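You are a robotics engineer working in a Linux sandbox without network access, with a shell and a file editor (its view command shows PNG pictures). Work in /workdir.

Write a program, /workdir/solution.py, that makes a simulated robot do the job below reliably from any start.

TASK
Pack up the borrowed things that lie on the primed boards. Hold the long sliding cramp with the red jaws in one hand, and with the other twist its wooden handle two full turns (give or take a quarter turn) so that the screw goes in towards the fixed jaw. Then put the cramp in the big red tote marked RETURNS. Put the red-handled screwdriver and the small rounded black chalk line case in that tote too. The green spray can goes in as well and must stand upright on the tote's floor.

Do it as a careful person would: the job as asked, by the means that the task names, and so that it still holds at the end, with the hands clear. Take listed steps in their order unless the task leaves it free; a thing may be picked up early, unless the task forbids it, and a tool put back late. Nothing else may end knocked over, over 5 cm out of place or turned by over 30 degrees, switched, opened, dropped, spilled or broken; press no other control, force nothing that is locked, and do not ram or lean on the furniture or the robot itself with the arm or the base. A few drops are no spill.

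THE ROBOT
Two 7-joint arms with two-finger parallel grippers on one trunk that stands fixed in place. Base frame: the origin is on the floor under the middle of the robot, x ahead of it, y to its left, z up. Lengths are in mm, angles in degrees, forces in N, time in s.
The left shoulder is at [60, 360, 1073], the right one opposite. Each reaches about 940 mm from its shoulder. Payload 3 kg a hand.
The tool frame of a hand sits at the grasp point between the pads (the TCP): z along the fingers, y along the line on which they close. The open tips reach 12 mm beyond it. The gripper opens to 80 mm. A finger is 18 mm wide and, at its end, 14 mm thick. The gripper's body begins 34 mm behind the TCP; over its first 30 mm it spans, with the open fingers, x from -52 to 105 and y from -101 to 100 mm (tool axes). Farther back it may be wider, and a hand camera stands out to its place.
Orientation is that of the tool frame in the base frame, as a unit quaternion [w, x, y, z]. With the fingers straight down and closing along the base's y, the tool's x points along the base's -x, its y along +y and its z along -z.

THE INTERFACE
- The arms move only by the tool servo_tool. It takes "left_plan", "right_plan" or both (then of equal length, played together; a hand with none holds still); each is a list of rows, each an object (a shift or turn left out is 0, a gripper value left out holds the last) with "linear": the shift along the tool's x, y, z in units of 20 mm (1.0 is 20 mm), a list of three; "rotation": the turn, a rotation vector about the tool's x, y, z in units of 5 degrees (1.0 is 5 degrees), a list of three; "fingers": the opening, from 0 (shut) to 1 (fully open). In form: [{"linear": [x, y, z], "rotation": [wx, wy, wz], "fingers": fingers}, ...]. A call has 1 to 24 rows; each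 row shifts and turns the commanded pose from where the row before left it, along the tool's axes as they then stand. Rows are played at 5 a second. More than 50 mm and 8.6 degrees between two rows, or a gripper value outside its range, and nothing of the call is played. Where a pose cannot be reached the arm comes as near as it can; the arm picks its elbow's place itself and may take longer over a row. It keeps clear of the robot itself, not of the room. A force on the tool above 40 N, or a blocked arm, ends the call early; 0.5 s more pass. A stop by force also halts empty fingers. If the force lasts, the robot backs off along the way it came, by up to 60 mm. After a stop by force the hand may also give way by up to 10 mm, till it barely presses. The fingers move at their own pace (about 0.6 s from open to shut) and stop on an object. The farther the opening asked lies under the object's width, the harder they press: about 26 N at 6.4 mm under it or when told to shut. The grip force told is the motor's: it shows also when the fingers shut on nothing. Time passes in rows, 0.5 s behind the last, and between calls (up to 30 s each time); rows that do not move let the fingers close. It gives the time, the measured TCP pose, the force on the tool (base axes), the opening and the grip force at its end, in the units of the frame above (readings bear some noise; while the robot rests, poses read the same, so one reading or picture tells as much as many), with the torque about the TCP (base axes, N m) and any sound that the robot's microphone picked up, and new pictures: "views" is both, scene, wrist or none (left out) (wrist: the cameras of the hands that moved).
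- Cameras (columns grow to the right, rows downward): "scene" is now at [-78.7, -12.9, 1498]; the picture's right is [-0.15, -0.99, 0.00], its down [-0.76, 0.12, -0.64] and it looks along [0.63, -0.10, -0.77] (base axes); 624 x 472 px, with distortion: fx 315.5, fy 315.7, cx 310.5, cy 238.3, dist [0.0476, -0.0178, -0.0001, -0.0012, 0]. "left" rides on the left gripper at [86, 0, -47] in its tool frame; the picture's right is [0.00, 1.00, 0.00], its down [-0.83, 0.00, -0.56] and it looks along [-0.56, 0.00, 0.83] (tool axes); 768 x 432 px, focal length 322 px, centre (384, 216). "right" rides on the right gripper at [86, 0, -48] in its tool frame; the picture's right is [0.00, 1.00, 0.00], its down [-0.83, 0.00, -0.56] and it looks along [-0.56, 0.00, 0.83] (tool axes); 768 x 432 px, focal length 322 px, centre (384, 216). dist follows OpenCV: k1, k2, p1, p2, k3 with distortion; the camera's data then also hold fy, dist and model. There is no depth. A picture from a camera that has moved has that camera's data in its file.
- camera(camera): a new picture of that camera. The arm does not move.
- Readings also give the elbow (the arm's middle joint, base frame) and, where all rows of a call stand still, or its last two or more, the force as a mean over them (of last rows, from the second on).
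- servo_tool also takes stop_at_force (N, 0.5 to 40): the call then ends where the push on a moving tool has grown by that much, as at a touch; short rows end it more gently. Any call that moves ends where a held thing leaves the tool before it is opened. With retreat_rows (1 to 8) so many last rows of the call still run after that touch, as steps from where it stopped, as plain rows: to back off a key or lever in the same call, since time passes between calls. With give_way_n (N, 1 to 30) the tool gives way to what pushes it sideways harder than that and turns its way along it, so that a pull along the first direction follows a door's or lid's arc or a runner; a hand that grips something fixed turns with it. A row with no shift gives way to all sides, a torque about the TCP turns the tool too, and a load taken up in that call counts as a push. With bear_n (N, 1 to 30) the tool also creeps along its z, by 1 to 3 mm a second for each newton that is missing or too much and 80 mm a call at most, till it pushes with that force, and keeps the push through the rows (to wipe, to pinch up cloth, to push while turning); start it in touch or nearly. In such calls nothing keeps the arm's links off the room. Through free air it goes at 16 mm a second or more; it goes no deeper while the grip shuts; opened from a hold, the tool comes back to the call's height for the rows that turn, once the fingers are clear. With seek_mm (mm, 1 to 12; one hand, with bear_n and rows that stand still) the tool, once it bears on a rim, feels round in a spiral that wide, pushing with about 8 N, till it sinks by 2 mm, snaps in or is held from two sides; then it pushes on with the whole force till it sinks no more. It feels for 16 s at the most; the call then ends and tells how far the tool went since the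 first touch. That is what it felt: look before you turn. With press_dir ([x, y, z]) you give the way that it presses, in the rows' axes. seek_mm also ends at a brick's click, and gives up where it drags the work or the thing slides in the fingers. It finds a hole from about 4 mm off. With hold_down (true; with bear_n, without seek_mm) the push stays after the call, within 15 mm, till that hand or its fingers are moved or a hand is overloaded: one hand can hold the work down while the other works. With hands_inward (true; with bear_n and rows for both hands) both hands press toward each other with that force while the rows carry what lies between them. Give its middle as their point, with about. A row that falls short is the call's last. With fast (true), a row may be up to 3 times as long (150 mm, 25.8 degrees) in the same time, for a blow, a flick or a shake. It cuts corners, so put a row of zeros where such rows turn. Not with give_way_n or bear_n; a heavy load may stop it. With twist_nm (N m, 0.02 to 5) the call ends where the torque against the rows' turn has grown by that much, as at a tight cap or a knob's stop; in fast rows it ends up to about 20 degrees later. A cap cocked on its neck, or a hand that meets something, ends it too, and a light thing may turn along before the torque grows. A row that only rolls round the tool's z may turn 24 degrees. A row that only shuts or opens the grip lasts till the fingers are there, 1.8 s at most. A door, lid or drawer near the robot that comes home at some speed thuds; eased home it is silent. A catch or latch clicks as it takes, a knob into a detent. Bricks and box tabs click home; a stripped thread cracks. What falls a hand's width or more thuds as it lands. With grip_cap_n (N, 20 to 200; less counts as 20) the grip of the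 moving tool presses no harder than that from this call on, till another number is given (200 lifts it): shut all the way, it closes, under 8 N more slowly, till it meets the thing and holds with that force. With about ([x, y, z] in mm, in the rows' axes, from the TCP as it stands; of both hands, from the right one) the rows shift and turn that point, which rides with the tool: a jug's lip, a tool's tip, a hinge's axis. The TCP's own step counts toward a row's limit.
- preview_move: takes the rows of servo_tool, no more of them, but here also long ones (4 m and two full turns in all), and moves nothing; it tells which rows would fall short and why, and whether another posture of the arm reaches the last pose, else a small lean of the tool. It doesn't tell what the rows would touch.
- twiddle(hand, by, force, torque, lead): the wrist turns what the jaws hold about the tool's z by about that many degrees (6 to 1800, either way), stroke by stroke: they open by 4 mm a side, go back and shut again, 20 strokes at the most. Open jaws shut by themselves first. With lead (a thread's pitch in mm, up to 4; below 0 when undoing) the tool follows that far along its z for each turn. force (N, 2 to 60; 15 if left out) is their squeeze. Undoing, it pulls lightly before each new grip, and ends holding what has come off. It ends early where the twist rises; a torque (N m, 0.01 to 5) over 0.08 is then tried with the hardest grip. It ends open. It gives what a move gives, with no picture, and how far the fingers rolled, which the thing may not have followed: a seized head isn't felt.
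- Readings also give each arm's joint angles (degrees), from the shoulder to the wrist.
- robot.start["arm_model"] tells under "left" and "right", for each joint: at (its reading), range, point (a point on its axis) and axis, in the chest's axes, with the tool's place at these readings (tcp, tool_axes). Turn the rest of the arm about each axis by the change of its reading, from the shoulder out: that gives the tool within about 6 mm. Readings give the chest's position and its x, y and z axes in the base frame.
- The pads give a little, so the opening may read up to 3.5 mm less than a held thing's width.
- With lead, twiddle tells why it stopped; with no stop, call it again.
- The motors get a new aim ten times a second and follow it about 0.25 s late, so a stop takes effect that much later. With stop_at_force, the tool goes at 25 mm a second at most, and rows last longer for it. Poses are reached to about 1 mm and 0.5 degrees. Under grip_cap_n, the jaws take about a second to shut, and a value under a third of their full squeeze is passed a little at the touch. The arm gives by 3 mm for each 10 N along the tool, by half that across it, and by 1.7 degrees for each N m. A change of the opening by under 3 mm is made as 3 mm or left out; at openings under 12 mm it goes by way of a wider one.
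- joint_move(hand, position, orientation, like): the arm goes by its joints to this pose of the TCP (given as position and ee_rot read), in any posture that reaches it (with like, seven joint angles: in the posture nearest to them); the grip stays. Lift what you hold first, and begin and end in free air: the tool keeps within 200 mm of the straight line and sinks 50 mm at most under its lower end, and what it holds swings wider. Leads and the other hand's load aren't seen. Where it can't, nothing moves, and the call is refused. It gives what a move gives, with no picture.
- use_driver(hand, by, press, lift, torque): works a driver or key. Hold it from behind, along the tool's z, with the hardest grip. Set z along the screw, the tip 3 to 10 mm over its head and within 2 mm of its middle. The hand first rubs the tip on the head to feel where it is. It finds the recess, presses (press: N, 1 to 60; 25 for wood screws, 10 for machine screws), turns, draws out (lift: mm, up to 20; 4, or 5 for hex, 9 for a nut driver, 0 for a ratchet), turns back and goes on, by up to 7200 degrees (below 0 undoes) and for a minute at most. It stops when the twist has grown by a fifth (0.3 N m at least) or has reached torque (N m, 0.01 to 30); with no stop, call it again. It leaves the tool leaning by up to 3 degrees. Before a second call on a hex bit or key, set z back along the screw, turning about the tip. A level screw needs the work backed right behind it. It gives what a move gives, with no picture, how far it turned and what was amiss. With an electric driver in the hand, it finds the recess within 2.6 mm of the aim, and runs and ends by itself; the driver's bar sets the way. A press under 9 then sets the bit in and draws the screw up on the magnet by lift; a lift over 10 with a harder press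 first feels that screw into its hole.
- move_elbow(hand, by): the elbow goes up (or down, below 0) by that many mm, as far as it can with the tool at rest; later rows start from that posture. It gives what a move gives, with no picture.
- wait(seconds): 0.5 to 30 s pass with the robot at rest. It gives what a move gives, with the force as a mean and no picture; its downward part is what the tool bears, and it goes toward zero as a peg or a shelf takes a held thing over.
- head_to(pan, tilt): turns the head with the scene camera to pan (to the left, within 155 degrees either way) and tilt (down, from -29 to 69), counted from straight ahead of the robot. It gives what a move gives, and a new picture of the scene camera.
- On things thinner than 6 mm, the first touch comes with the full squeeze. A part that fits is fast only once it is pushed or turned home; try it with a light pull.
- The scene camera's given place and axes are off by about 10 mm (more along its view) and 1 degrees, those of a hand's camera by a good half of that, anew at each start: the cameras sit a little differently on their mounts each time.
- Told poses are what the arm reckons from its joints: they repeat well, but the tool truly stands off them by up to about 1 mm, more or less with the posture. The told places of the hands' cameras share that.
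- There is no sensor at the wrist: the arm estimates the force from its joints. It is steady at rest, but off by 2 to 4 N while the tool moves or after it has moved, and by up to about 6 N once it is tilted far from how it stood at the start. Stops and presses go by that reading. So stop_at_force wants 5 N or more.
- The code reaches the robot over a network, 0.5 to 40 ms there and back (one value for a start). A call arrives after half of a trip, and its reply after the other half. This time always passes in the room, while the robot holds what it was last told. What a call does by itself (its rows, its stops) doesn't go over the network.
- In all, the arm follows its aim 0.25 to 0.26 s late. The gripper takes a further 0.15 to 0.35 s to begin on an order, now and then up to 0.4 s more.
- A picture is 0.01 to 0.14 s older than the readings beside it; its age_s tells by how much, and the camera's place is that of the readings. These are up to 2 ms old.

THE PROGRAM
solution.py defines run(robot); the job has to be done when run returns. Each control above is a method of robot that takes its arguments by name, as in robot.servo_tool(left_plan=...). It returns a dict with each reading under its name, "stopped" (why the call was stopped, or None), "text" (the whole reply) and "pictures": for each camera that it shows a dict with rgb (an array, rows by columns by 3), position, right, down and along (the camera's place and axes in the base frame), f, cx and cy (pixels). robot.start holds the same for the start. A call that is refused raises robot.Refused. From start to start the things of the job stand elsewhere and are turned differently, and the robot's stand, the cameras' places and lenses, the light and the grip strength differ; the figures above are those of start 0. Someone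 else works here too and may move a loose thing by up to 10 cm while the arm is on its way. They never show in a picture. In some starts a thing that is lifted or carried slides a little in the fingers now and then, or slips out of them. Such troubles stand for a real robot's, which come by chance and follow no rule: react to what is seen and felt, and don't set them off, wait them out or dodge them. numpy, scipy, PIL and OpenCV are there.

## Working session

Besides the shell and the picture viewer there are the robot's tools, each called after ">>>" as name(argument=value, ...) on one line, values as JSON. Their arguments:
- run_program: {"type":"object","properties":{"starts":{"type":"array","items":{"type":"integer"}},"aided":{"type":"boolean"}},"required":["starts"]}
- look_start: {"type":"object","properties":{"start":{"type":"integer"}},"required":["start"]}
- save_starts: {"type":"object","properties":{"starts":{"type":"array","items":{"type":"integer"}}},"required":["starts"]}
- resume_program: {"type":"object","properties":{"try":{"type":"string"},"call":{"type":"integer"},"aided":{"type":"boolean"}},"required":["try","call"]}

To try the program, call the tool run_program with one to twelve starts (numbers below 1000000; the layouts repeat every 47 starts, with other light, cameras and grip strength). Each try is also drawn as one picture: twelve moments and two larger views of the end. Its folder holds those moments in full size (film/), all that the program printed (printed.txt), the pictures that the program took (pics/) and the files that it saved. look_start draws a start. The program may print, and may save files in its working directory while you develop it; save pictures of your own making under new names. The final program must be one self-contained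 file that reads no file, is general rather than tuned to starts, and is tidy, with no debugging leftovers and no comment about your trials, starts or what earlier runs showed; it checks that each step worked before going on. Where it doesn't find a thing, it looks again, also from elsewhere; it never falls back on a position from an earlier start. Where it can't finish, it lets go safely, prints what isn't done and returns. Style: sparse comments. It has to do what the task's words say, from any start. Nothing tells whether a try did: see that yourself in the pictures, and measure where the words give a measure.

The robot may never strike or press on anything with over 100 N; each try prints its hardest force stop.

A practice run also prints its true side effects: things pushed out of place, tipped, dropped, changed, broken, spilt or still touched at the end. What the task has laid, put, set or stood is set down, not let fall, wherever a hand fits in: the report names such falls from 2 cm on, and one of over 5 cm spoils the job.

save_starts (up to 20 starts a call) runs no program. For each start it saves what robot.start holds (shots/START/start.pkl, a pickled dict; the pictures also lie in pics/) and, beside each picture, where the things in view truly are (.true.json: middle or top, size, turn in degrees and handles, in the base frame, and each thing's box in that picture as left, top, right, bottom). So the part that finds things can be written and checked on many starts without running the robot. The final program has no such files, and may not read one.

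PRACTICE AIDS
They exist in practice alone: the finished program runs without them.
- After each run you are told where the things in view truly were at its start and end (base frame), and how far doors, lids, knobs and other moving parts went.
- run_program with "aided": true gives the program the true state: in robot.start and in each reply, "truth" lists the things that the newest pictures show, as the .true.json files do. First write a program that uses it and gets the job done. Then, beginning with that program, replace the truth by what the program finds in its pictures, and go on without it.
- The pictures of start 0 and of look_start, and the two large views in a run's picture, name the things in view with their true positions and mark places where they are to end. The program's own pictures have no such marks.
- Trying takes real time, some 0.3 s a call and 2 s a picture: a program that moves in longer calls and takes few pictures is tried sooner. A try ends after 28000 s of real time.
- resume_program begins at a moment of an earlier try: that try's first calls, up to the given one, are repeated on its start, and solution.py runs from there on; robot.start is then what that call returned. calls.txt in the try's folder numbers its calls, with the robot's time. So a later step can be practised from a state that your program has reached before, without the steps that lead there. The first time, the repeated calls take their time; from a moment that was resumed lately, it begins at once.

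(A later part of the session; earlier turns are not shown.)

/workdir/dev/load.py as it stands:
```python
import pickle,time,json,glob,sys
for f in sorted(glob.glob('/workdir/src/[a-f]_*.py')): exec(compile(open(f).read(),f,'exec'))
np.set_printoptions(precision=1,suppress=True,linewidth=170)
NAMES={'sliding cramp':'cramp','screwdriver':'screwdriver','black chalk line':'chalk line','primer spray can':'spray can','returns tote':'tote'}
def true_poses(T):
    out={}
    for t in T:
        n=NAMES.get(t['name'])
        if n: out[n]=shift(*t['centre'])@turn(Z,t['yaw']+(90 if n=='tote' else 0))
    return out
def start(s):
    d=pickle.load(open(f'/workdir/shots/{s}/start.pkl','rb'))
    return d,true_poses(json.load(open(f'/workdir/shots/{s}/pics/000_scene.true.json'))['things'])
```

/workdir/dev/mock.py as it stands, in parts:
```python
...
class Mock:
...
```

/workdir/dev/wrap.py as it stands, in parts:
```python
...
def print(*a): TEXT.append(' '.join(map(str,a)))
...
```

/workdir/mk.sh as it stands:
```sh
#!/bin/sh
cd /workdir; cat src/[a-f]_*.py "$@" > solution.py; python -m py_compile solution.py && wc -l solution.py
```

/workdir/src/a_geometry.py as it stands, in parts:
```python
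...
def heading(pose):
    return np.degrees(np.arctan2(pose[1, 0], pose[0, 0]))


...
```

```bash
cd /workdir; ./mk.sh; grep -c truth solution.py; cat dev/st.py dev/vis.py dev/wrap.py dev/sub.py
```

```text
1873 solution.py
0
exec(open('/workdir/dev/p1.py').read().split("if __name__")[0])
def state(run,i):
    model,L=pickle.load(open(f'/workdir/runs/{run}/log.pkl','rb')); e=L[i]
    m,j=setup(int(run.split('start')[1])%47,0); true_eyes(m)
    first=[l for l in L if all(p is not None for p in l['poses'].values())][0]
    j.places=[p[:2,3] for n,p in first['poses'].items() if n!='tote']
    for t in j.eyes.things:
        t.pose=e['poses'][t.name]
        if t.pose is not None: m.T[t.name]=t.pose.copy()
    for h in HANDS:
        m.q[h]=np.array(e['state'][f'{h}_joint angles']); m.w[h]=e['state'][f'{h}_width']
        g=e['held'][h]
        if g: t=[t for t in j.items if t.name==g[0]][0]; j.held[h]=Grip(t,g[1],round(m.w[h])); m.att[h]=(g[0],inv(g[1]))
    j.packed=[t for t in j.items if t.name in e['packed']]; j.rig.state.update(m.reply())
    return m,j
exec(open('/workdir/dev/lg.py').read())
class FakeRobot:
    class Refused(Exception): pass
    def __init__(s,st): s.start=st
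def world(st):
    rig=Rig(FakeRobot(st)); things=[Tote(),Cramp(),Screwdriver(),ChalkLine(),Can()]
    return rig,things,Eyes(rig,things)
def draw(view,things,poses=None,k=1):
    im=cv2.resize((view.rgb-6).clip(0,255).astype(np.uint8),None,fx=k,fy=k,interpolation=cv2.INTER_CUBIC); eye=view.eye()
    L=[(t.marked,(poses or {}).get(t,t.pose)) for t in things]
    if view.fingers is not None: L.append((PADS,view.fingers))
    for parts,P in L:
        if P is None: continue
        for part in parts:
            pts,n=view.outline(part,P,eye)
            if not len(pts): continue
            px,ok=view.project(carried(P,pts))
            for u in px[ok]: cv2.circle(im,tuple(np.round((u+.5)*k-.5).astype(int)),0 if k<2 else 1,(0,255,255),-1)
    return im
def err(t,P,T):
    d=(P[:3,3]-T[:3,3]); a=np.degrees(np.arctan2(P[1,0],P[0,0])-np.arctan2(T[1,0],T[0,0]))
    m={'tote':180,'chalk line':180,'spray can':1e-9}.get(t.name,360)
    return np.r_[d,(a+m/2)%m-m/2]
def truth_of(st):
    T=st['truth']; T=T['things'] if isinstance(T,dict) else T
    return true_poses(T)
def runs(pat): return [(r.split('/')[-1],int(r.split('start')[-1])) for r in sorted(glob.glob(f'/workdir/runs/{pat}*'))]
def getlog(run): return pickle.load(open(f'/workdir/runs/{run}/log.pkl','rb')) if 'start' in run else pickle.load(open(glob.glob(f'/workdir/runs/{run}*/log.pkl')[0],'rb'))
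def fmt(e): return '['+' '.join(f'{v:.1f}' for v in e)+']'

def log(run):
    am,L=pickle.load(open(glob.glob(f'/workdir/runs/{run}*/log.pkl')[0],'rb'))
    for l in L:
        p=l['state']['pictures'][l['cam']]
        if p['rgb'].ndim<3: p['rgb']=cv2.imdecode(p['rgb'],1)
        l['state']['arm_model']=am
    return L
def tr(l,name):
    T=l['state'].get('truth') or []; T=T['things'] if isinstance(T,dict) else T
    return next((t for t in T if NAMES.get(t['name'],t['name'])==name and 'centre' in t),None)
def restore(l):
    """A Job in the state of that log entry."""
    j=Job(FakeRobot(l['state'])); N={t.name:t for t in j.eyes.things}
    for n,t in N.items(): t.pose=l['poses'][n]
    for n,c in j.eyes.cameras.items(): c.pose,c.white=l['cams'][n]
    j.eyes.covariance=l['cov'].copy(); j.packed=[N[n] for n in l['packed']]
    W={'cramp':18,'screwdriver':25,'chalk line':40,'spray can':56}
    j.held={h:g and Grip(N[g[0]],g[1],W[g[0]]) for h,g in l['held'].items()}
    j.places=[t.pose[:2,3] for t in j.items if t.pose is not None and t not in j.packed]; j.in_doubt=False
    return j,N
def viewof(j,l):
    j.rig.state.update(l['state']); j.rig.call=lambda *a,**k:None; return j.eyes.view(l['cam'])
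def rgb(l): return l['state']['pictures'][l['cam']]['rgb']

import pickle,time
NAMES={'sliding cramp':'cramp','screwdriver':'screwdriver','black chalk line':'chalk line','primer spray can':'spray can','returns tote':'tote'}
TEXT=[]; _print=print
def print(*a): TEXT.append(' '.join(map(str,a)))
LOG=[]; J={'tag':'','truth':{}}
def fmt(e,d=0): return '['+' '.join(f'{v:.{d}f}' for v in e)+']'
def now(): return f"{J['job'].rig.state['t']:.0f}"
_view=Eyes.view
def view(self,name):
    v=_view(self,name); st=self.rig.state; j=J['job']
    T=st.get('truth') or []; T=T['things'] if isinstance(T,dict) else T
    for t in T:
        if t['name']!='tote': J['truth'][NAMES.get(t['name'],t['name'])]=t
    pic=dict(st['pictures'][name]); pic['rgb']=cv2.imencode('.png',np.ascontiguousarray(pic['rgb']))[1]
    LOG.append(dict(cam=name,tag=J['tag'],state={**{k:x for k,x in st.items() if k not in('arm_model','pictures')},'pictures':{name:pic}},
        held={h:g and (g.thing.name,g.pose) for h,g in j.held.items()},poses={t.name:t.pose for t in self.things},packed=[t.name for t in j.packed],
        cams={n:(c.pose,c.white) for n,c in self.cameras.items()},cov=self.covariance.copy()))
    return v
Eyes.view=view
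def terr(t):
    x=J['truth'].get(t.name)
    if t.pose is None: return 'NONE'
    return fmt(t.pose[:3,3]-x['centre'])+(f"t{x['tilt']}" if x['tilt'] else '') if x else ''
_follow=Eyes.follow
def follow(self,thing,views,*a):
    b=thing.pose; F=[]; fit=self.fit; self.fit=lambda *x:(F.append(fit(*x)),F[-1])[1]
    r=_follow(self,thing,views,*a); del self.fit; F=[f for f in F if f.poses[thing] is thing.pose]+F; d=inv(b)@thing.pose
    if thing.name!='tote' or not r: print(f"   #{len(LOG)-1} {thing.name[:5]} {'' if r else 'UNSEEN '}s{F[0].seen[thing]:.1f} m{F[0].match[thing]:.2f} d{fmt(np.r_[d[:3,3],rotation_of(d)])} e{terr(thing)}")
    return r
Eyes.follow=follow
_call=Rig.call
def call(self,control,**a):
    try: r=_call(self,control,**a)
    except Setback as s: print(now(),str(s)[:70]); raise
    if r and 'as much as was asked' not in r: print(now(),control,str(r)[:100])
    elif r: print('   touch',fmt(self.tool('left' if 'left_plan' in a else 'right')[:3,3]))
    if control=='joint_move':
        e=np.abs(self.joints(a['hand'])-a['like']).max()
        if e>25: print(now(),'posture off',round(e),fmt(a['like']),fmt(self.joints(a['hand'])))
    return r
Rig.call=call
def _w(n):
    f=getattr(Job,n)
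    def g(self,*a):
        J['tag']=n
        if n=='close_on': print(now(),'pick',a[0],a[1].grip.thing.name,f'{a[1].merit:.1f}',fmt(a[1].path[3,:3,2],1))
        elif n=='put': print(now(),'put',a[0],f'{a[1].merit:.1f}',fmt(a[1].path[-1,:3,3]))
        elif n in('twist','lay_cramp','stand_can_up','make_room','rake','topple_cramp','set_cramp_down'): print(now(),n)
        r=f(self,*a)
        if n=='survey': print(now(),'survey',*[terr(t) for t in self.lying()])
        if n=='twist' and self.held['right']: print('   turned',round(self.turned),J['truth'].get('sliding cramp handle',{}).get('now'),'grip',fmt(self.held['right'].pose[:3,3]))
        return r
    setattr(Job,n,g)
for _n in ('close_on','put','twist','lay_cramp','survey','release','measure_cramp','stand_can_up','make_room','rake','topple_cramp','set_cramp_down'): _w(_n)
def run(robot):
    J['job']=Job(robot); t0=time.time()
    try: J['job'].run()
    finally:
        print(now(),'end; real',round(time.time()-t0),'cpu',round(time.process_time()))
        open('log.txt','w').write('\n'.join(TEXT)+'\n'); _print(sum(t.startswith('Setb') for t in TEXT),'setbacks',*[t for t in TEXT if t.startswith('Not')])
        pickle.dump((robot.start['arm_model'],LOG),open('log.pkl','wb'))
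def sub(f,*pairs):
    s=open(f).read()
    for a,b in pairs:
        assert s.count(a)==1,(f,a,s.count(a))
        s=s.replace(a,b)
    open(f,'w').write(s)
def between(f,a,b,new):
    s=open(f).read(); assert s.count(a)==1,(a,s.count(a)); i=s.index(a); k=s.index(b,i) if b else len(s)
    open(f,'w').write(s[:i]+new+s[k:])
def rep(f,a,b): sub(f,(a,b))
```

>>> run_program(starts=[153,154])

```text
start 153: the program ran to its end; ended at 642 s after 357 calls; force stops 0; side effects: none; picture: runs/031_start153/film.png
truly, at the start (base frame, mm): sliding cramp middle [400.0, 121.0, 821.0], turned -90.0 degrees; sliding cramp handle middle [372.0, -10.0, 826.0], turned to 0.0 degrees (shut 0.0, open 2880.0); returns tote middle [680.0, -260.0, 912.0], turned -90.0 degrees; screwdriver middle [581.0, 74.0, 824.0], turned -51.0 degrees; black chalk line middle [736.0, 221.0, 834.0], turned 139.0 degrees; primer spray can middle [990.0, 180.0, 902.0], turned 60.0 degrees; tote top [680.0, -260.0, 816.0], turned -90.0 degrees
truly, at the end (base frame, mm): sliding cramp middle [659.0, -265.0, 870.0], turned -143.0 degrees; sliding cramp handle middle [546.0, -314.0, 896.0], turned to 702.6 degrees (shut 0.0, open 2880.0); returns tote middle [676.0, -265.0, 912.0], turned -89.0 degrees; screwdriver middle [720.0, -335.0, 828.0], turned -154.0 degrees; black chalk line middle [720.0, -180.0, 838.0], turned 125.0 degrees; primer spray can middle [670.0, -230.0, 906.0], turned 51.0 degrees; tote top [676.0, -265.0, 816.0], turned -89.0 degrees
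truly, parts that move: sliding cramp handle turns from 0 (shut) to 2880 (open) degrees: 0 at the start, 0 to 702.6 on the way, 702.6 at the end; sliding cramp jaw slides from 0 (shut) to 205 (open) mm: -0 at the start, -0 to 4.2 on the way, 4.2 at the end; sliding cramp pad slides from 0 (shut) to 16 (open) mm: 0 at the start, 0 to 3.9 on the way, 3.9 at the end
Setback: the cramp slipped out of the fingers.

start 154: the program ran to its end; ended at 493 s after 281 calls; force stops 0; side effects: niche tape was dropped, not set down; black chalk line was let fall 17 cm into its place; picture: runs/031_start154/film.png
truly, at the start (base frame, mm): sliding cramp middle [400.0, 271.0, 821.0], turned -90.0 degrees; sliding cramp handle middle [372.0, 141.0, 826.0], turned to 0.0 degrees (shut 0.0, open 2880.0); returns tote middle [680.0, -110.0, 912.0], turned -90.0 degrees; screwdriver middle [561.0, 229.0, 824.0], turned -142.0 degrees; black chalk line middle [818.0, 252.0, 834.0], turned -115.0 degrees; primer spray can middle [950.0, 201.0, 902.0], turned -42.0 degrees; tote top [680.0, -110.0, 816.0], turned -90.0 degrees; sliding cramp pad middle [372.0, 224.0, 823.0], slid to 0.0 (shut 0.0, open 16.0); sliding cramp jaw middle [400.0, 211.0, 823.0], slid to -0.0 (shut 0.0, open 205.0)
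truly, at the end (base frame, mm): sliding cramp middle [702.0, -108.0, 870.0], turned 36.0 degrees; sliding cramp handle middle [817.0, -59.0, 896.0], turned to 726.5 degrees (shut 0.0, open 2880.0); returns tote middle [684.0, -109.0, 912.0], turned -90.0 degrees; screwdriver middle [637.0, -194.0, 838.0], turned -145.0 degrees; black chalk line middle [583.0, -49.0, 838.0], turned 12.0 degrees; primer spray can middle [950.0, 201.0, 902.0], turned -42.0 degrees; tote top [684.0, -109.0, 816.0], turned -90.0 degrees
truly, parts that move: sliding cramp handle turns from 0 (shut) to 2880 (open) degrees: 0 at the start, 0 to 726.5 on the way, 726.5 at the end; sliding cramp pad slides from 0 (shut) to 16 (open) mm: 0 at the start, 0 to 4 on the way, 4 at the end; sliding cramp jaw slides from 0 (shut) to 205 (open) mm: -0 at the start, -0 to 1.3 on the way, 1.3 at the end
Setback: the chalk line met something on its way down.
Setback: there is no way to move the chalk line.
Setback: there is no way to move the chalk line.
Setback: there is no way to move the chalk line.
Setback: there is no way to move the chalk line.
Setback: there is no way to move the chalk line.
Setback: there is no way to move the chalk line.
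Setback: there is no way to move the chalk line.
Setback: there is no way to move the chalk line.
Not done: the chalk line is not packed as asked.
Not done: the spray can is not packed as asked.
```

View /workdir/runs/031_start154/film.png

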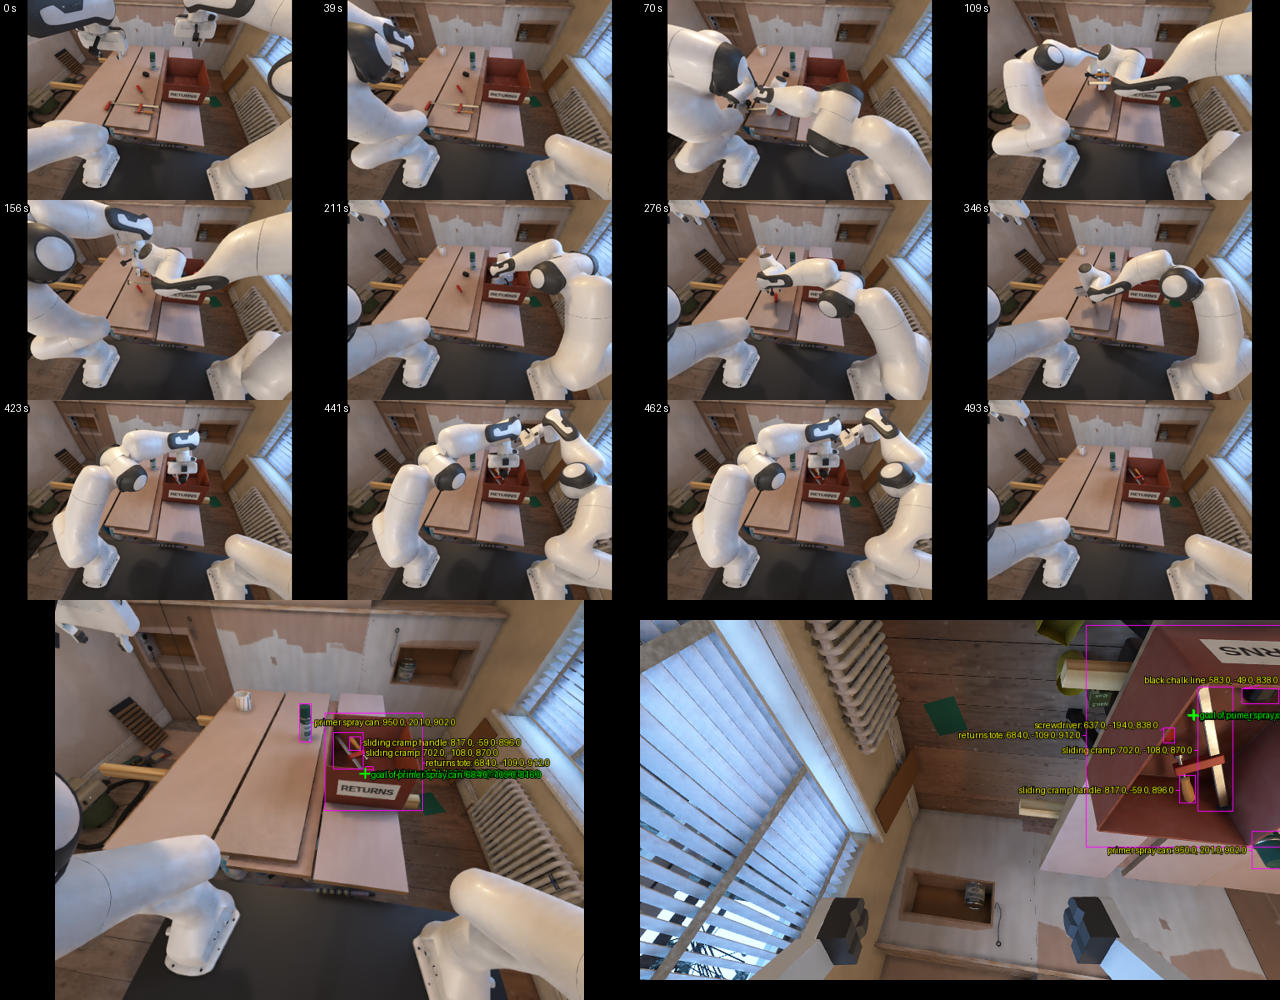

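```bash
cd /workdir; ls runs/031_start154 runs/031_start154/pics | head -100 | tr '\n' ' '; echo; sed -n 150,285p runs/031_start154/calls.txt | cut -c1-150
```

```text
runs/031_start154: calls.txt film film.png pics printed.txt solution.py  runs/031_start154/pics: 000_left.json 000_left.png 000_right.json 000_right.png 000_scene.json 000_scene.png 001_scene.json 001_scene.png 002_right.json 002_right.png 003_left.json 003_left.png 006_right.json 006_right.png 009_right.json 009_right.png 015_left.json 015_left.png 019_left.json 019_left.png 022_scene.json 022_scene.png 027_left.json 027_left.png 028_scene.json 028_scene.png 030_left.json 030_left.png 041_right.json 041_right.png 042_scene.json 042_scene.png 044_right.json 044_right.png 066_left.json 066_left.png 069_left.json 069_left.png 070_right.json 070_right.png 115_left.json 115_left.png 117_left.json 117_left.png 118_right.json 118_right.png 124_right.json 124_right.png 125_scene.json 125_scene.png 136_right.json 136_right.png 142_left.json 142_left.png 143_scene.json 143_scene.png 145_left.json 145_left.png 154_left.json 154_left.png 155_scene.json 155_scene.png 162_left.json 162_left.png 170_right.json 170_right.png 171_scene.json 171_scene.png 173_right.json 173_right.png 180_right.json 180_right.png 181_scene.json 181_scene.png 188_right.json 188_right.png 193_right.json 193_right.png 194_scene.json 194_scene.png 196_right.json 196_right.png 202_right.json 202_right.png 203_scene.json 203_scene.png 210_right.json 210_right.png 215_right.json 215_right.png 216_scene.json 
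150 286.3 s joint_move
151 287.3 s joint_move
152 287.3 s camera
153 287.4 s camera
154 289.2 s servo_tool
155 292.5 s servo_tool
156 293.4 s servo_tool
157 294.6 s servo_tool
158 295.9 s servo_tool
159 297.1 s servo_tool
160 297.1 s camera
161 308.3 s joint_move
162 311.2 s joint_move
163 312.3 s servo_tool
164 312.3 s camera
165 312.4 s camera
166 314.9 s servo_tool
167 315.0 s camera
168 317.0 s servo_tool
169 319.3 s servo_tool
170 321.0 s servo_tool
171 322.3 s servo_tool
172 323.3 s joint_move
173 323.3 s camera
174 323.4 s camera
175 325.0 s servo_tool
176 328.9 s servo_tool
177 329.6 s servo_tool
178 330.8 s servo_tool
179 332.1 s servo_tool
180 333.3 s servo_tool
181 333.3 s camera
182 341.5 s joint_move
183 344.7 s joint_move
184 346.2 s servo_tool
185 346.2 s camera
186 346.3 s camera
187 349.0 s servo_tool
188 349.0 s camera
189 351.0 s servo_tool
190 353.4 s servo_tool
191 355.0 s servo_tool
192 356.3 s servo_tool
193 357.6 s joint_move
194 358.7 s joint_move
195 359.5 s joint_move
196 360.7 s joint_move
197 362.2 s joint_move
198 363.3 s joint_move
199 364.4 s joint_move
200 365.6 s joint_move
201 365.6 s camera
202 365.7 s camera
203 371.4 s servo_tool
204 376.1 s servo_tool
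205 380.1 s servo_tool
206 380.9 s servo_tool
207 382.0 s servo_tool
208 383.4 s servo_tool
209 385.3 s servo_tool
210 385.3 s camera
211 389.4 s joint_move
212 390.9 s joint_move
213 393.3 s joint_move
214 394.9 s joint_move
215 396.5 s joint_move
216 398.9 s servo_tool
217 398.9 s camera
218 399.0 s camera
219 401.2 s servo_tool
220 401.3 s camera
221 403.3 s servo_tool
222 405.6 s servo_tool
223 407.3 s servo_tool
224 408.6 s servo_tool
225 410.2 s joint_move
226 411.3 s joint_move
227 412.2 s joint_move
228 413.2 s joint_move
229 414.2 s joint_move
230 415.5 s joint_move
231 417.3 s joint_move
232 418.3 s joint_move
233 418.3 s camera
234 418.4 s camera
235 421.7 s servo_tool
236 423.2 s servo_tool
237 423.2 s camera
238 423.3 s camera
239 424.8 s servo_tool
240 428.2 s joint_move
241 430.0 s joint_move
242 431.7 s joint_move
243 432.8 s servo_tool
244 432.9 s camera
245 432.9 s camera
246 433.0 s camera
247 436.4 s camera
248 436.5 s camera
249 440.5 s joint_move
250 440.6 s camera
251 440.6 s camera
252 440.7 s camera
253 446.8 s joint_move
254 448.9 s joint_move
255 450.5 s joint_move
256 450.5 s camera
257 450.6 s camera
258 450.7 s camera
259 454.0 s camera
260 454.1 s camera
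261 458.5 s joint_move
262 459.9 s joint_move
263 461.4 s joint_move
264 461.4 s camera
265 461.5 s camera
266 461.6 s camera
267 466.6 s joint_move
268 468.2 s joint_move
269 470.1 s joint_move
270 470.1 s camera
271 470.2 s camera
272 470.3 s camera
273 472.9 s camera
274 473.0 s camera
275 480.3 s servo_tool
276 481.7 s servo_tool
277 484.6 s servo_tool
278 487.0 s joint_move
279 488.6 s joint_move
280 491.4 s joint_move
281 493.4 s joint_move
```

```bash
cd /workdir; ls runs/031_start154/pics/*.png | tail -42 | xargs -n1 basename | tr '\n' ' '; python - <<'E'
import cv2,glob,numpy as np,json
fs=sorted(glob.glob('/workdir/runs/031_start154/pics/*.png'))
for f in fs[-42:]:
    j=json.load(open(f[:-3]+'json')); print(f.split('/')[-1], np.round(j.get('position')), np.round(j.get('along'),2))
E
```

```text
181_scene.png 188_right.png 193_right.png 194_scene.png 196_right.png 202_right.png 203_scene.png 210_right.png 215_right.png 216_scene.png 218_right.png 232_right.png 233_scene.png 242_right.png 249_left.png 250_scene.png 252_left.png 265_left.png 266_scene.png 269_left.png 270_scene.png 276_right.png 277_left.png 278_scene.png 279_left.png 280_scene.png 282_right.png 283_left.png 284_scene.png 288_right.png 289_left.png 290_scene.png 291_left.png 292_scene.png 296_right.png 297_left.png 298_scene.png 302_right.png 303_left.png 304_scene.png 305_left.png 306_scene.png 181_scene.png [ -78.   11. 1498.] [ 0.64  0.08 -0.77]
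188_right.png [403. 248. 979.] [ 0.5   0.23 -0.84]
193_right.png [559. 318. 963.] [-0.51 -0.23 -0.83]
194_scene.png [ -78.   11. 1498.] [ 0.64  0.08 -0.77]
196_right.png [558. 321. 926.] [-0.51 -0.24 -0.83]
202_right.png [556. 323. 907.] [-0.5  -0.25 -0.83]
203_scene.png [ -78.   11. 1498.] [ 0.64  0.08 -0.77]
210_right.png [557. 322. 984.] [-0.5  -0.24 -0.83]
215_right.png [372. 234. 937.] [ 0.68  0.33 -0.65]
216_scene.png [ -78.   11. 1498.] [ 0.64  0.08 -0.77]
218_right.png [380. 237. 904.] [ 0.68  0.32 -0.66]
232_right.png [ 609. -214. 1124.] [ 0.48  0.34 -0.81]
233_scene.png [ -78.   11. 1498.] [ 0.64  0.08 -0.77]
242_right.png [ 612. -212. 1120.] [ 0.49  0.35 -0.8 ]
249_left.png [841. 396. 908.] [-0.15 -0.89 -0.43]
250_scene.png [ -78.   11. 1498.] [ 0.64  0.08 -0.77]
252_left.png [841. 379. 880.] [-0.17 -0.88 -0.44]
265_left.png [ 646.  -54. 1071.] [-0.88 -0.18 -0.43]
266_scene.png [ -78.   11. 1498.] [ 0.64  0.08 -0.77]
269_left.png [ 642.  -56. 1012.] [-0.92 -0.21 -0.32]
270_scene.png [ -78.   11. 1498.] [ 0.64  0.08 -0.77]
276_right.png [ 817. -164. 1245.] [ 0.02  0.39 -0.92]
277_left.png [ 640.  -55. 1060.] [-0.92 -0.21 -0.32]
278_scene.png [ -78.   11. 1498.] [ 0.64  0.08 -0.77]
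279_left.png [ 640.  -55. 1060.] [-0.92 -0.21 -0.32]
280_scene.png [ -78.   11. 1498.] [ 0.64  0.08 -0.77]
282_right.png [ 814. -164. 1246.] [ 0.02  0.39 -0.92]
283_left.png [ 640.  -55. 1060.] [-0.92 -0.21 -0.32]
284_scene.png [ -78.   11. 1498.] [ 0.64  0.08 -0.77]
288_right.png [ 693. -128. 1245.] [ 0.28  0.31 -0.91]
289_left.png [ 640.  -55. 1061.] [-0.92 -0.21 -0.33]
290_scene.png [ -78.   11. 1498.] [ 0.64  0.08 -0.77]
291_left.png [ 640.  -55. 1061.] [-0.92 -0.21 -0.33]
292_scene.png [ -78.   11. 1498.] [ 0.64  0.08 -0.77]
296_right.png [ 814. -163. 1244.] [ 0.02  0.39 -0.92]
297_left.png [ 640.  -55. 1061.] [-0.92 -0.21 -0.33]
298_scene.png [ -78.   11. 1498.] [ 0.64  0.08 -0.77]
302_right.png [ 694. -130. 1245.] [ 0.32  0.33 -0.89]
303_left.png [ 640.  -55. 1061.] [-0.92 -0.21 -0.33]
304_scene.png [ -78.   11. 1498.] [ 0.64  0.08 -0.77]
305_left.png [ 640.  -55. 1061.] [-0.92 -0.21 -0.33]
306_scene.png [ -78.   11. 1498.] [ 0.64  0.08 -0.77]
```

```bash
cd /workdir; python - <<'E'
import cv2,numpy as np
R='/workdir/runs/031_start154/pics/'
ims=[]
for n in ['265_left','269_left','266_scene','270_scene','276_right','288_right']:
    im=cv2.imread(R+n+'.png')
    if 'scene' in n: im=cv2.resize(im[90:260,260:562],(768,432),interpolation=cv2.INTER_CUBIC)
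    cv2.putText(im,n,(5,20),0,0.7,(0,255,255),2); ims.append(im)
cv2.imwrite('pics/f.png',np.vstack([np.hstack(ims[i:i+2]) for i in (0,2,4)]))
E
cat runs/031_start154/pics/269_left.json
```

```text
{"position": [641.8, -55.8, 1011.5], "right": [0.2285, -0.973, -0.0328], "down": [-0.3063, -0.1037, 0.9463], "along": [-0.9241, -0.2062, -0.3217], "f": 321.8, "cx": 384.0, "cy": 216.0, "age_s": 0.074}
```

View /workdir/pics/f.png

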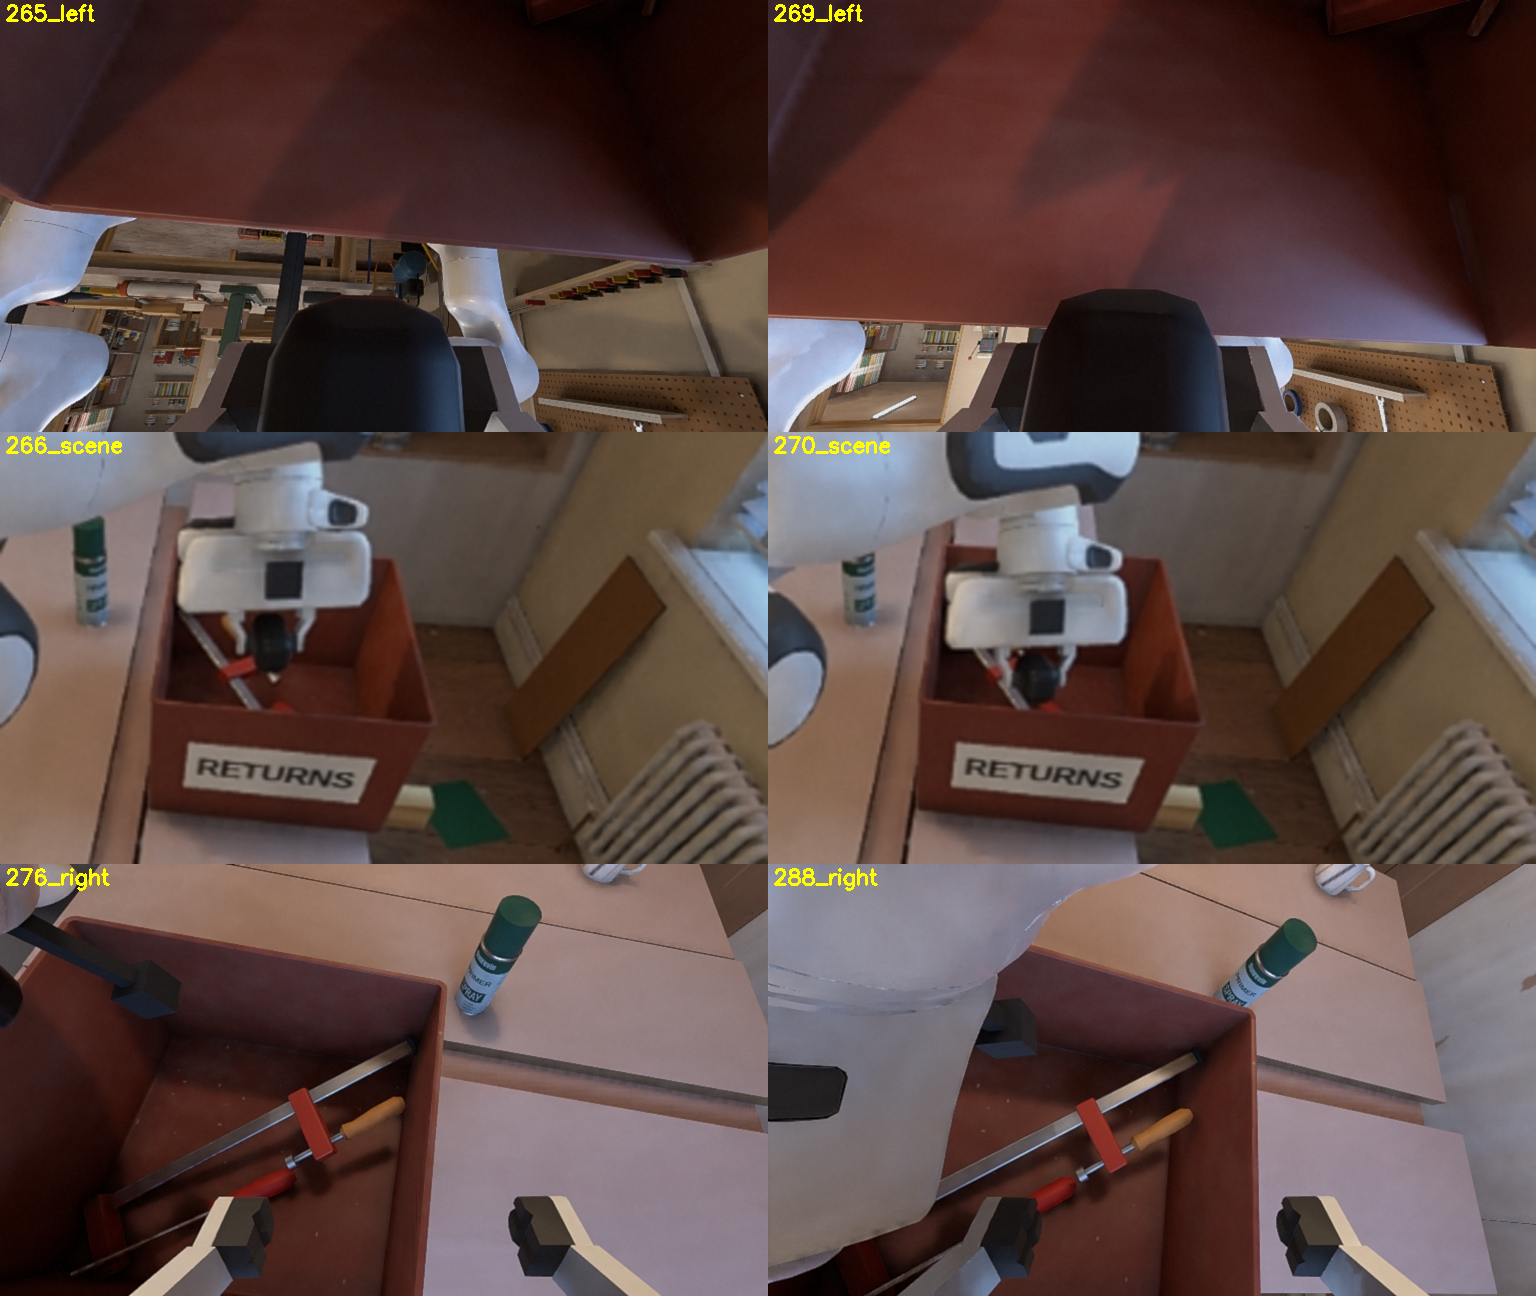

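```bash
cd /workdir; ./mk.sh dev/wrap.py; cat dev/p1.py | head -120; cat dev/m2.py
```

```text
1935 solution.py
exec(open('/workdir/dev/load.py').read()); exec(open('/workdir/dev/mock.py').read())
def setup(s,gone):
    m=Mock(s); j=Job(m); j.in_doubt=False
    for t in j.eyes.things: t.pose=m.T[t.name]
    j.places=[t.pose[:2,3] for t in j.items]
    for t in j.items[:gone]: t.pose=None
    return m,j
if __name__=='__main__':
  for s,k in ((6,2),(9,2),(11,2),(24,2),(29,2),(37,2),(19,1),(30,1),(12,3),(20,3)):
    m,j=setup(s,k); t=j.items[k]
    print(s,*[f"{x.name[:3]} {x.pose[0,3]:.0f},{x.pose[1,3]:.0f},{heading(x.pose):.0f}" for x in j.eyes.things if x.pose is not None],sep='|')
    G=grips_on(t,t.pose,t.sites())
    for h in HANDS:
        sp=j.space(h,t,other='parked'); R=[g for g,c in G if sp.arm.in_reach(t.pose@g.pose)]
        room=[box_gap(carried_balls(pick_paths(t.pose@g.pose),np.vstack([PALM,finger_balls(opening_for(g.width))])),sp.boxes).min() for g in R]
        print('   ',h,len(G),len(R),len(pick_plans(sp,t)),np.sort(room)[::-1][:6])
exec(open('/workdir/dev/load.py').read()); exec(open('/workdir/dev/mock.py').read())
import io,contextlib
OUT=[]
def _w(n):
    f=getattr(Job,n)
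    def g(self,*a):
        if n=='close_on': OUT.append(f"{a[0][0].upper()}:{a[1].grip.thing.name[:3]}{np.degrees(np.arccos(min(1,-a[1].path[3,2,2]))):.0f}")
        else: OUT.append(n.upper())
        return f(self,*a)
    setattr(Job,n,g)
for n in ('close_on','stand_can_up','rake'): _w(n)
_sk=Space.skim
def sk(self,start,plan,tip,spots):
    r=_sk(self,start,plan,tip,spots)
    if r is None: OUT.append(f'(noskim {(plan.q[0]-start).round().astype(int)})')
    else:
        P=self.arm.fk(np.vstack([start,r]))[0][:,:3,3]; d=norm(np.diff(P[:,:2],axis=0),axis=1); hi=P[1:,2]>P[0,2]+60
        OUT.append(f'({len(r)}:{d[~hi].sum():.0f}+{d[hi].sum():.0f})')
    return r
Space.skim=sk
for arg in sys.argv[1:]:
    s,*mods=arg.split(':'); s=int(s); m=Mock(s)
    for mod in mods:
        if mod=='flip': m.T['cramp']=m.T['cramp']@turn(X,180)
        elif mod[0]=='c': m.T['cramp']=shift(*map(float,mod[1:].split(',')[:2]),823)@turn(Z,float(mod.split(',')[2]))
        elif mod[0]=='l': m.T['spray can']=shift(*m.T['spray can'][:2,3],840)@turn(Z,float(mod[1:]))@turn(Y,90)
        elif mod[0]=='k': m.T['chalk line'][:2,3]=list(map(float,mod[1:].split(',')))
    true_eyes(m); OUT.clear(); t0=time.time(); b=io.StringIO()
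    with contextlib.redirect_stdout(b): j=Job(m); j.run()
    print(arg,*OUT,m.T['spray can'][:2,3].round(),f'miss{m.worst:.0f}' if m.worst else '',f'{time.time()-t0:.0f}s',*dict.fromkeys(b.getvalue().split('\n')),flush=True)
```

>>> run_program(starts=[154], aided=true)

```text
start 154: the program ran to its end; ended at 489 s after 270 calls; force stops 0; side effects: none; picture: runs/032_start154/film.png
truly, at the start (base frame, mm): sliding cramp middle [400.0, 271.0, 821.0], turned -90.0 degrees; sliding cramp handle middle [372.0, 141.0, 826.0], turned to 0.0 degrees (shut 0.0, open 2880.0); returns tote middle [680.0, -110.0, 912.0], turned -90.0 degrees; screwdriver middle [561.0, 229.0, 824.0], turned -142.0 degrees; black chalk line middle [818.0, 252.0, 834.0], turned -115.0 degrees; primer spray can middle [950.0, 201.0, 902.0], turned -42.0 degrees; tote top [680.0, -110.0, 816.0], turned -90.0 degrees; sliding cramp pad middle [372.0, 224.0, 823.0], slid to 0.0 (shut 0.0, open 16.0); sliding cramp jaw middle [400.0, 211.0, 823.0], slid to -0.0 (shut 0.0, open 205.0)
truly, at the end (base frame, mm): sliding cramp middle [700.0, -110.0, 870.0], turned 36.0 degrees; sliding cramp handle middle [816.0, -61.0, 896.0], turned to 724.4 degrees (shut 0.0, open 2880.0); returns tote middle [683.0, -110.0, 912.0], turned -90.0 degrees; screwdriver middle [647.0, -40.0, 828.0], turned 29.0 degrees; black chalk line middle [685.0, -191.0, 838.0], turned 79.0 degrees; primer spray can middle [780.0, -178.0, 906.0], turned -56.0 degrees; tote top [683.0, -110.0, 816.0], turned -90.0 degrees
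truly, parts that move: sliding cramp handle turns from 0 (shut) to 2880 (open) degrees: 0 at the start, 0 to 724.4 on the way, 724.4 at the end; sliding cramp pad slides from 0 (shut) to 16 (open) mm: 0 at the start, 0 to 4 on the way, 4 at the end; sliding cramp jaw slides from 0 (shut) to 205 (open) mm: -0 at the start, -0 to 1.4 on the way, 1.4 at the end
0 setbacks
```

```bash
cd /workdir; cat runs/032_start154/log.txt | tail -42; cat dev/mock.py dev/load.py; python - <<'E'
exec(open('/workdir/dev/p1.py').read().split("if __name__")[0])
from collections import Counter
c=Counter()
for s in range(47):
    m=Mock(s); T=m.T['tote']; c[(round(T[0,3]),round(T[1,3]),round(heading(T)))]+=1
print(sorted(c.items()))
E
```

```text
   #22 cramp s0.6 m0.71 d[-3 -1 -1 0 -1 -0] e[-0 -0 -2]t12
226 pick left screwdriver 1.9 [-0.2 -0.2 -1.0]
   #24 screw s0.7 m0.91 d[-1 -0 0 0 0 -0] e[-1 -0 0]t23
   #25 screw s0.7 m0.80 d[-0 0 -0 0 -0 -0] e[-1 -0 0]t23
240 put left 5.7 [494 251 827]
   #27 tote UNSEEN s0.0 m0.00 d[0 0 0 0 0 -0] e[-2 0 1]
   #27 screw s1.4 m0.48 d[0 1 -1 -0 -0 -0] e[-0 -0 -0]t22
   touch [495 251 827]
   #28 screw s0.8 m0.70 d[0 -0 -0 -0 -0 0] e[-1 0 1]t23
254 pick left screwdriver 1.8 [-0.5 0.0 -0.9]
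   #30 screw s0.7 m0.70 d[-1 0 -0 -0 0 0] e[-1 -0 1]t23
   #31 screw s0.7 m0.66 d[0 -0 -0 0 0 0] e[-1 0 1]t23
275 put left 5.9 [478 245 828]
   #33 tote UNSEEN s0.0 m0.00 d[0 0 0 0 -0 0] e[-2 0 1]
   #33 screw s1.1 m0.80 d[-0 1 -1 -0 -1 -0] e[-1 -0 -1]t23
   touch [478 246 828]
   #34 screw s0.9 m0.80 d[-0 -0 -0 -0 0 0] e[-1 -0 1]t23
297 pick right screwdriver 1.7 [0.5 -0.1 -0.9]
   #36 screw s0.8 m0.75 d[-1 -1 0 -0 0 0] e[0 -0 1]t23
   #37 screw s0.7 m0.78 d[0 -1 0 -0 -0 -0] e[0 1 1]t23
314 put right 1.8 [597 -70 844]
   #39 screw s0.6 m0.85 d[2 -0 -2 -0 1 -0] e[1 -0 -1]t26
   touch [597 -68 845]
   #40 screw s1.0 m0.87 d[-2 1 -5 -0 -4 0] e[-4 -3 22]t23
349 pick left chalk line 0.5 [0.1 0.5 -0.9]
   #42 chalk s1.0 m1.00 d[-1 -1 -0 0 -0 -0] e[-1 -0 1]
   #43 chalk s1.0 m1.00 d[-0 0 -0 0 -0 0] e[-1 -0 0]
367 put left 0.8 [687 -186 838]
   #45 chalk s1.0 m0.55 d[-0 0 1 -0 -0 0] e[2 2 1]t1
   touch [687 -186 838]
   #46 chalk s1.0 m0.89 d[1 -2 -4 -5 3 12] e[-0 2 -2]
402 pick left spray can 1.1 [0.7 -0.4 -0.6]
   #48 spray s1.0 m0.88 d[-0 -2 -0 0 0 -0] e[-1 -0 0]
   #49 spray s1.0 m0.88 d[-0 1 -0 -0 -0 -0] e[-1 1 -0]
421 put left 5.3 [778 -180 979]
432 posture off 26 [56 64 -65 35 72 51 -23] [51 57 -39 37 47 45 -20]
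   #51 tote UNSEEN s0.0 m0.00 d[0 0 0 0 0 -0] e[0 1 1]
   #51 spray s0.7 m0.58 d[-2 0 2 -1 -0 -1] e[-2 2 2]
   touch [780 -180 978]
   #52 spray UNSEEN s0.0 m0.00 d[0 -0 0 0 0 -0] e[-2 -0 2]
489 survey [0 1 1]
489 end; real 1001 cpu 64
"""Kinematic stand-in: mock.py START [extra files]; runs solution-like source with true poses."""
class Mock:
    class Refused(Exception): pass
    def __init__(s,n):
        s.start,s.T=start(n); s.st=dict(s.start); s.arms={h:Arm(s.start,h) for h in HANDS}; s.q={h:np.array(s.start[f'{h}_joint angles']) for h in HANDS}
        s.w={h:80.1 for h in HANDS}; s.att={h:None for h in HANDS}; s.t=0; s.worst=0; s.trace=[]
        s.things={t.name:t for t in (Tote(),Cramp(),Screwdriver(),ChalkLine(),Can())}
        s.start.update(s.reply())
    def tool(s,h): return s.arms[h].fk(s.q[h])[0][0]
    def reply(s):
        r=dict(t=s.t,stopped=None,text='',pictures=s.start['pictures'])
        for h in HANDS[::-1]:
            T=s.tool(h); r.update({f'{h}_position':T[:3,3].tolist(),f'{h}_ee_rot':np.roll(Rotation.from_matrix(T[:3,:3]).as_quat(),1).tolist(),f'{h}_width':s.w[h],f'{h}_joint angles':s.q[h].tolist(),f'{h}_contact_force':[0,0,0],f'{h}_ft_torque':[0,0,0],f'{h}_grip_force':0})
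            if s.att[h]: s.T[s.att[h][0]]=T@s.att[h][1]
        back={v:k for k,v in NAMES.items()}
        r['truth']=[dict(name=back[n],centre=P[:3,3].tolist(),yaw=heading(P)-(90 if n=='tote' else 0),tilt=0) for n,P in s.T.items()]
        return r
    def camera(s,camera): return s.reply()
    def wait(s,seconds): return s.reply()
    def head_to(s,**k): return s.reply()
    def preview_move(s,**k): return s.reply()
    def joint_move(s,hand,position,orientation,like): s.q[hand]=np.array(like); s.t+=2; return s.reply()
    def servo_tool(s,left_plan=None,right_plan=None,**k):
        for h,rows in (('left',left_plan),('right',right_plan)):
            if not rows: continue
            assert len(rows)<=24; T=s.tool(h); s.t+=.5+.2*len(rows)
            for r in rows:
                l,w=np.multiply(r.get('linear',[0,0,0]),20),np.multiply(r.get('rotation',[0,0,0]),5); assert norm(l)<=50 and norm(w)<=8.6
                T=T@shift(*l)@spin(w); q,m=s.arms[h].ik(T[None],s.q[h][None],6); s.q[h]=q[0]
                if m[0]>3:
                    s.worst=max(s.worst,m[0]); import traceback; w=[f.name for f in traceback.extract_stack()][-6:-2]
                    if w!=getattr(s,'w0',0): s.w0=w; print('MISS',*w,h,s.q[h].round(),T[:3,3].round())
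                if s.att[h] and s.att[h][0] in('screwdriver','cramp'):
                    tl=s.things[s.att[h][0]]; tl.pose=T@s.att[h][1]
                    for F in tl.pose@tl.rake_faces():
                        for n in ('chalk line','spray can'):
                            b=carried(inv(F)@s.T[n],s.things[n].points); c=(inv(F)@s.T[n])[:3,3]; pen=2-b[:,0].min()
                            if 0<pen<15 and c[0]>0 and abs(c[1])<30 and F[2,3]<845 and abs(F[2,0])<.03 and s.T[n][0,3]>700 and s.T[n][1,3]>s.T['tote'][1,3]+170: s.T[n]=shift(*(F[:3,0]*pen*(1,1,0)))@s.T[n]
                if 'fingers' in r:
                    assert 0<=r['fingers']<=1
                    s.w[h]=80*r['fingers']
                    if r['fingers']: s.att[h]=None
                    else:
                        for n,P in s.T.items():
                            t=s.things[n]; t.pose=P
                            if n!='tote' and box_gap(np.r_[T[:3,3],5][None],t.boxes())<0:
                                s.w[h]={'cramp':18,'screwdriver':24,'chalk line':40 if abs(T[:3,1]@P[:3,1])>.7 else 69,'spray can':55}[n]
                                if not(h=='left' and s.att['right']): s.att[h]=(n,inv(T)@P)
        return s.reply()
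def true_eyes(m):
    def locate(self,things,views,tumbled):
        for t in things: t.pose=m.T[t.name].copy()
    Eyes.locate=locate; Eyes.follow=lambda *a:True; Eyes.has_moved=lambda *a:False
    Eyes.view=lambda self,name:name; Eyes.guesses=lambda self,t,v:[m.T[t.name]]
import pickle,time,json,glob,sys
for f in sorted(glob.glob('/workdir/src/[a-f]_*.py')): exec(compile(open(f).read(),f,'exec'))
np.set_printoptions(precision=1,suppress=True,linewidth=170)
NAMES={'sliding cramp':'cramp','screwdriver':'screwdriver','black chalk line':'chalk line','primer spray can':'spray can','returns tote':'tote'}
def true_poses(T):
    out={}
    for t in T:
        n=NAMES.get(t['name'])
        if n: out[n]=shift(*t['centre'])@turn(Z,t['yaw']+(90 if n=='tote' else 0))
    return out
def start(s):
    d=pickle.load(open(f'/workdir/shots/{s}/start.pkl','rb'))
    return d,true_poses(json.load(open(f'/workdir/shots/{s}/pics/000_scene.true.json'))['things'])
[((680, -510, 0), 1), ((680, -310, 0), 2), ((680, -260, 0), 8), ((680, -210, 0), 21), ((680, -160, 0), 4), ((680, -110, 0), 4), ((680, -10, 0), 1), ((730, -260, 0), 3), ((730, -210, 0), 2), ((730, -160, 0), 1)]
```

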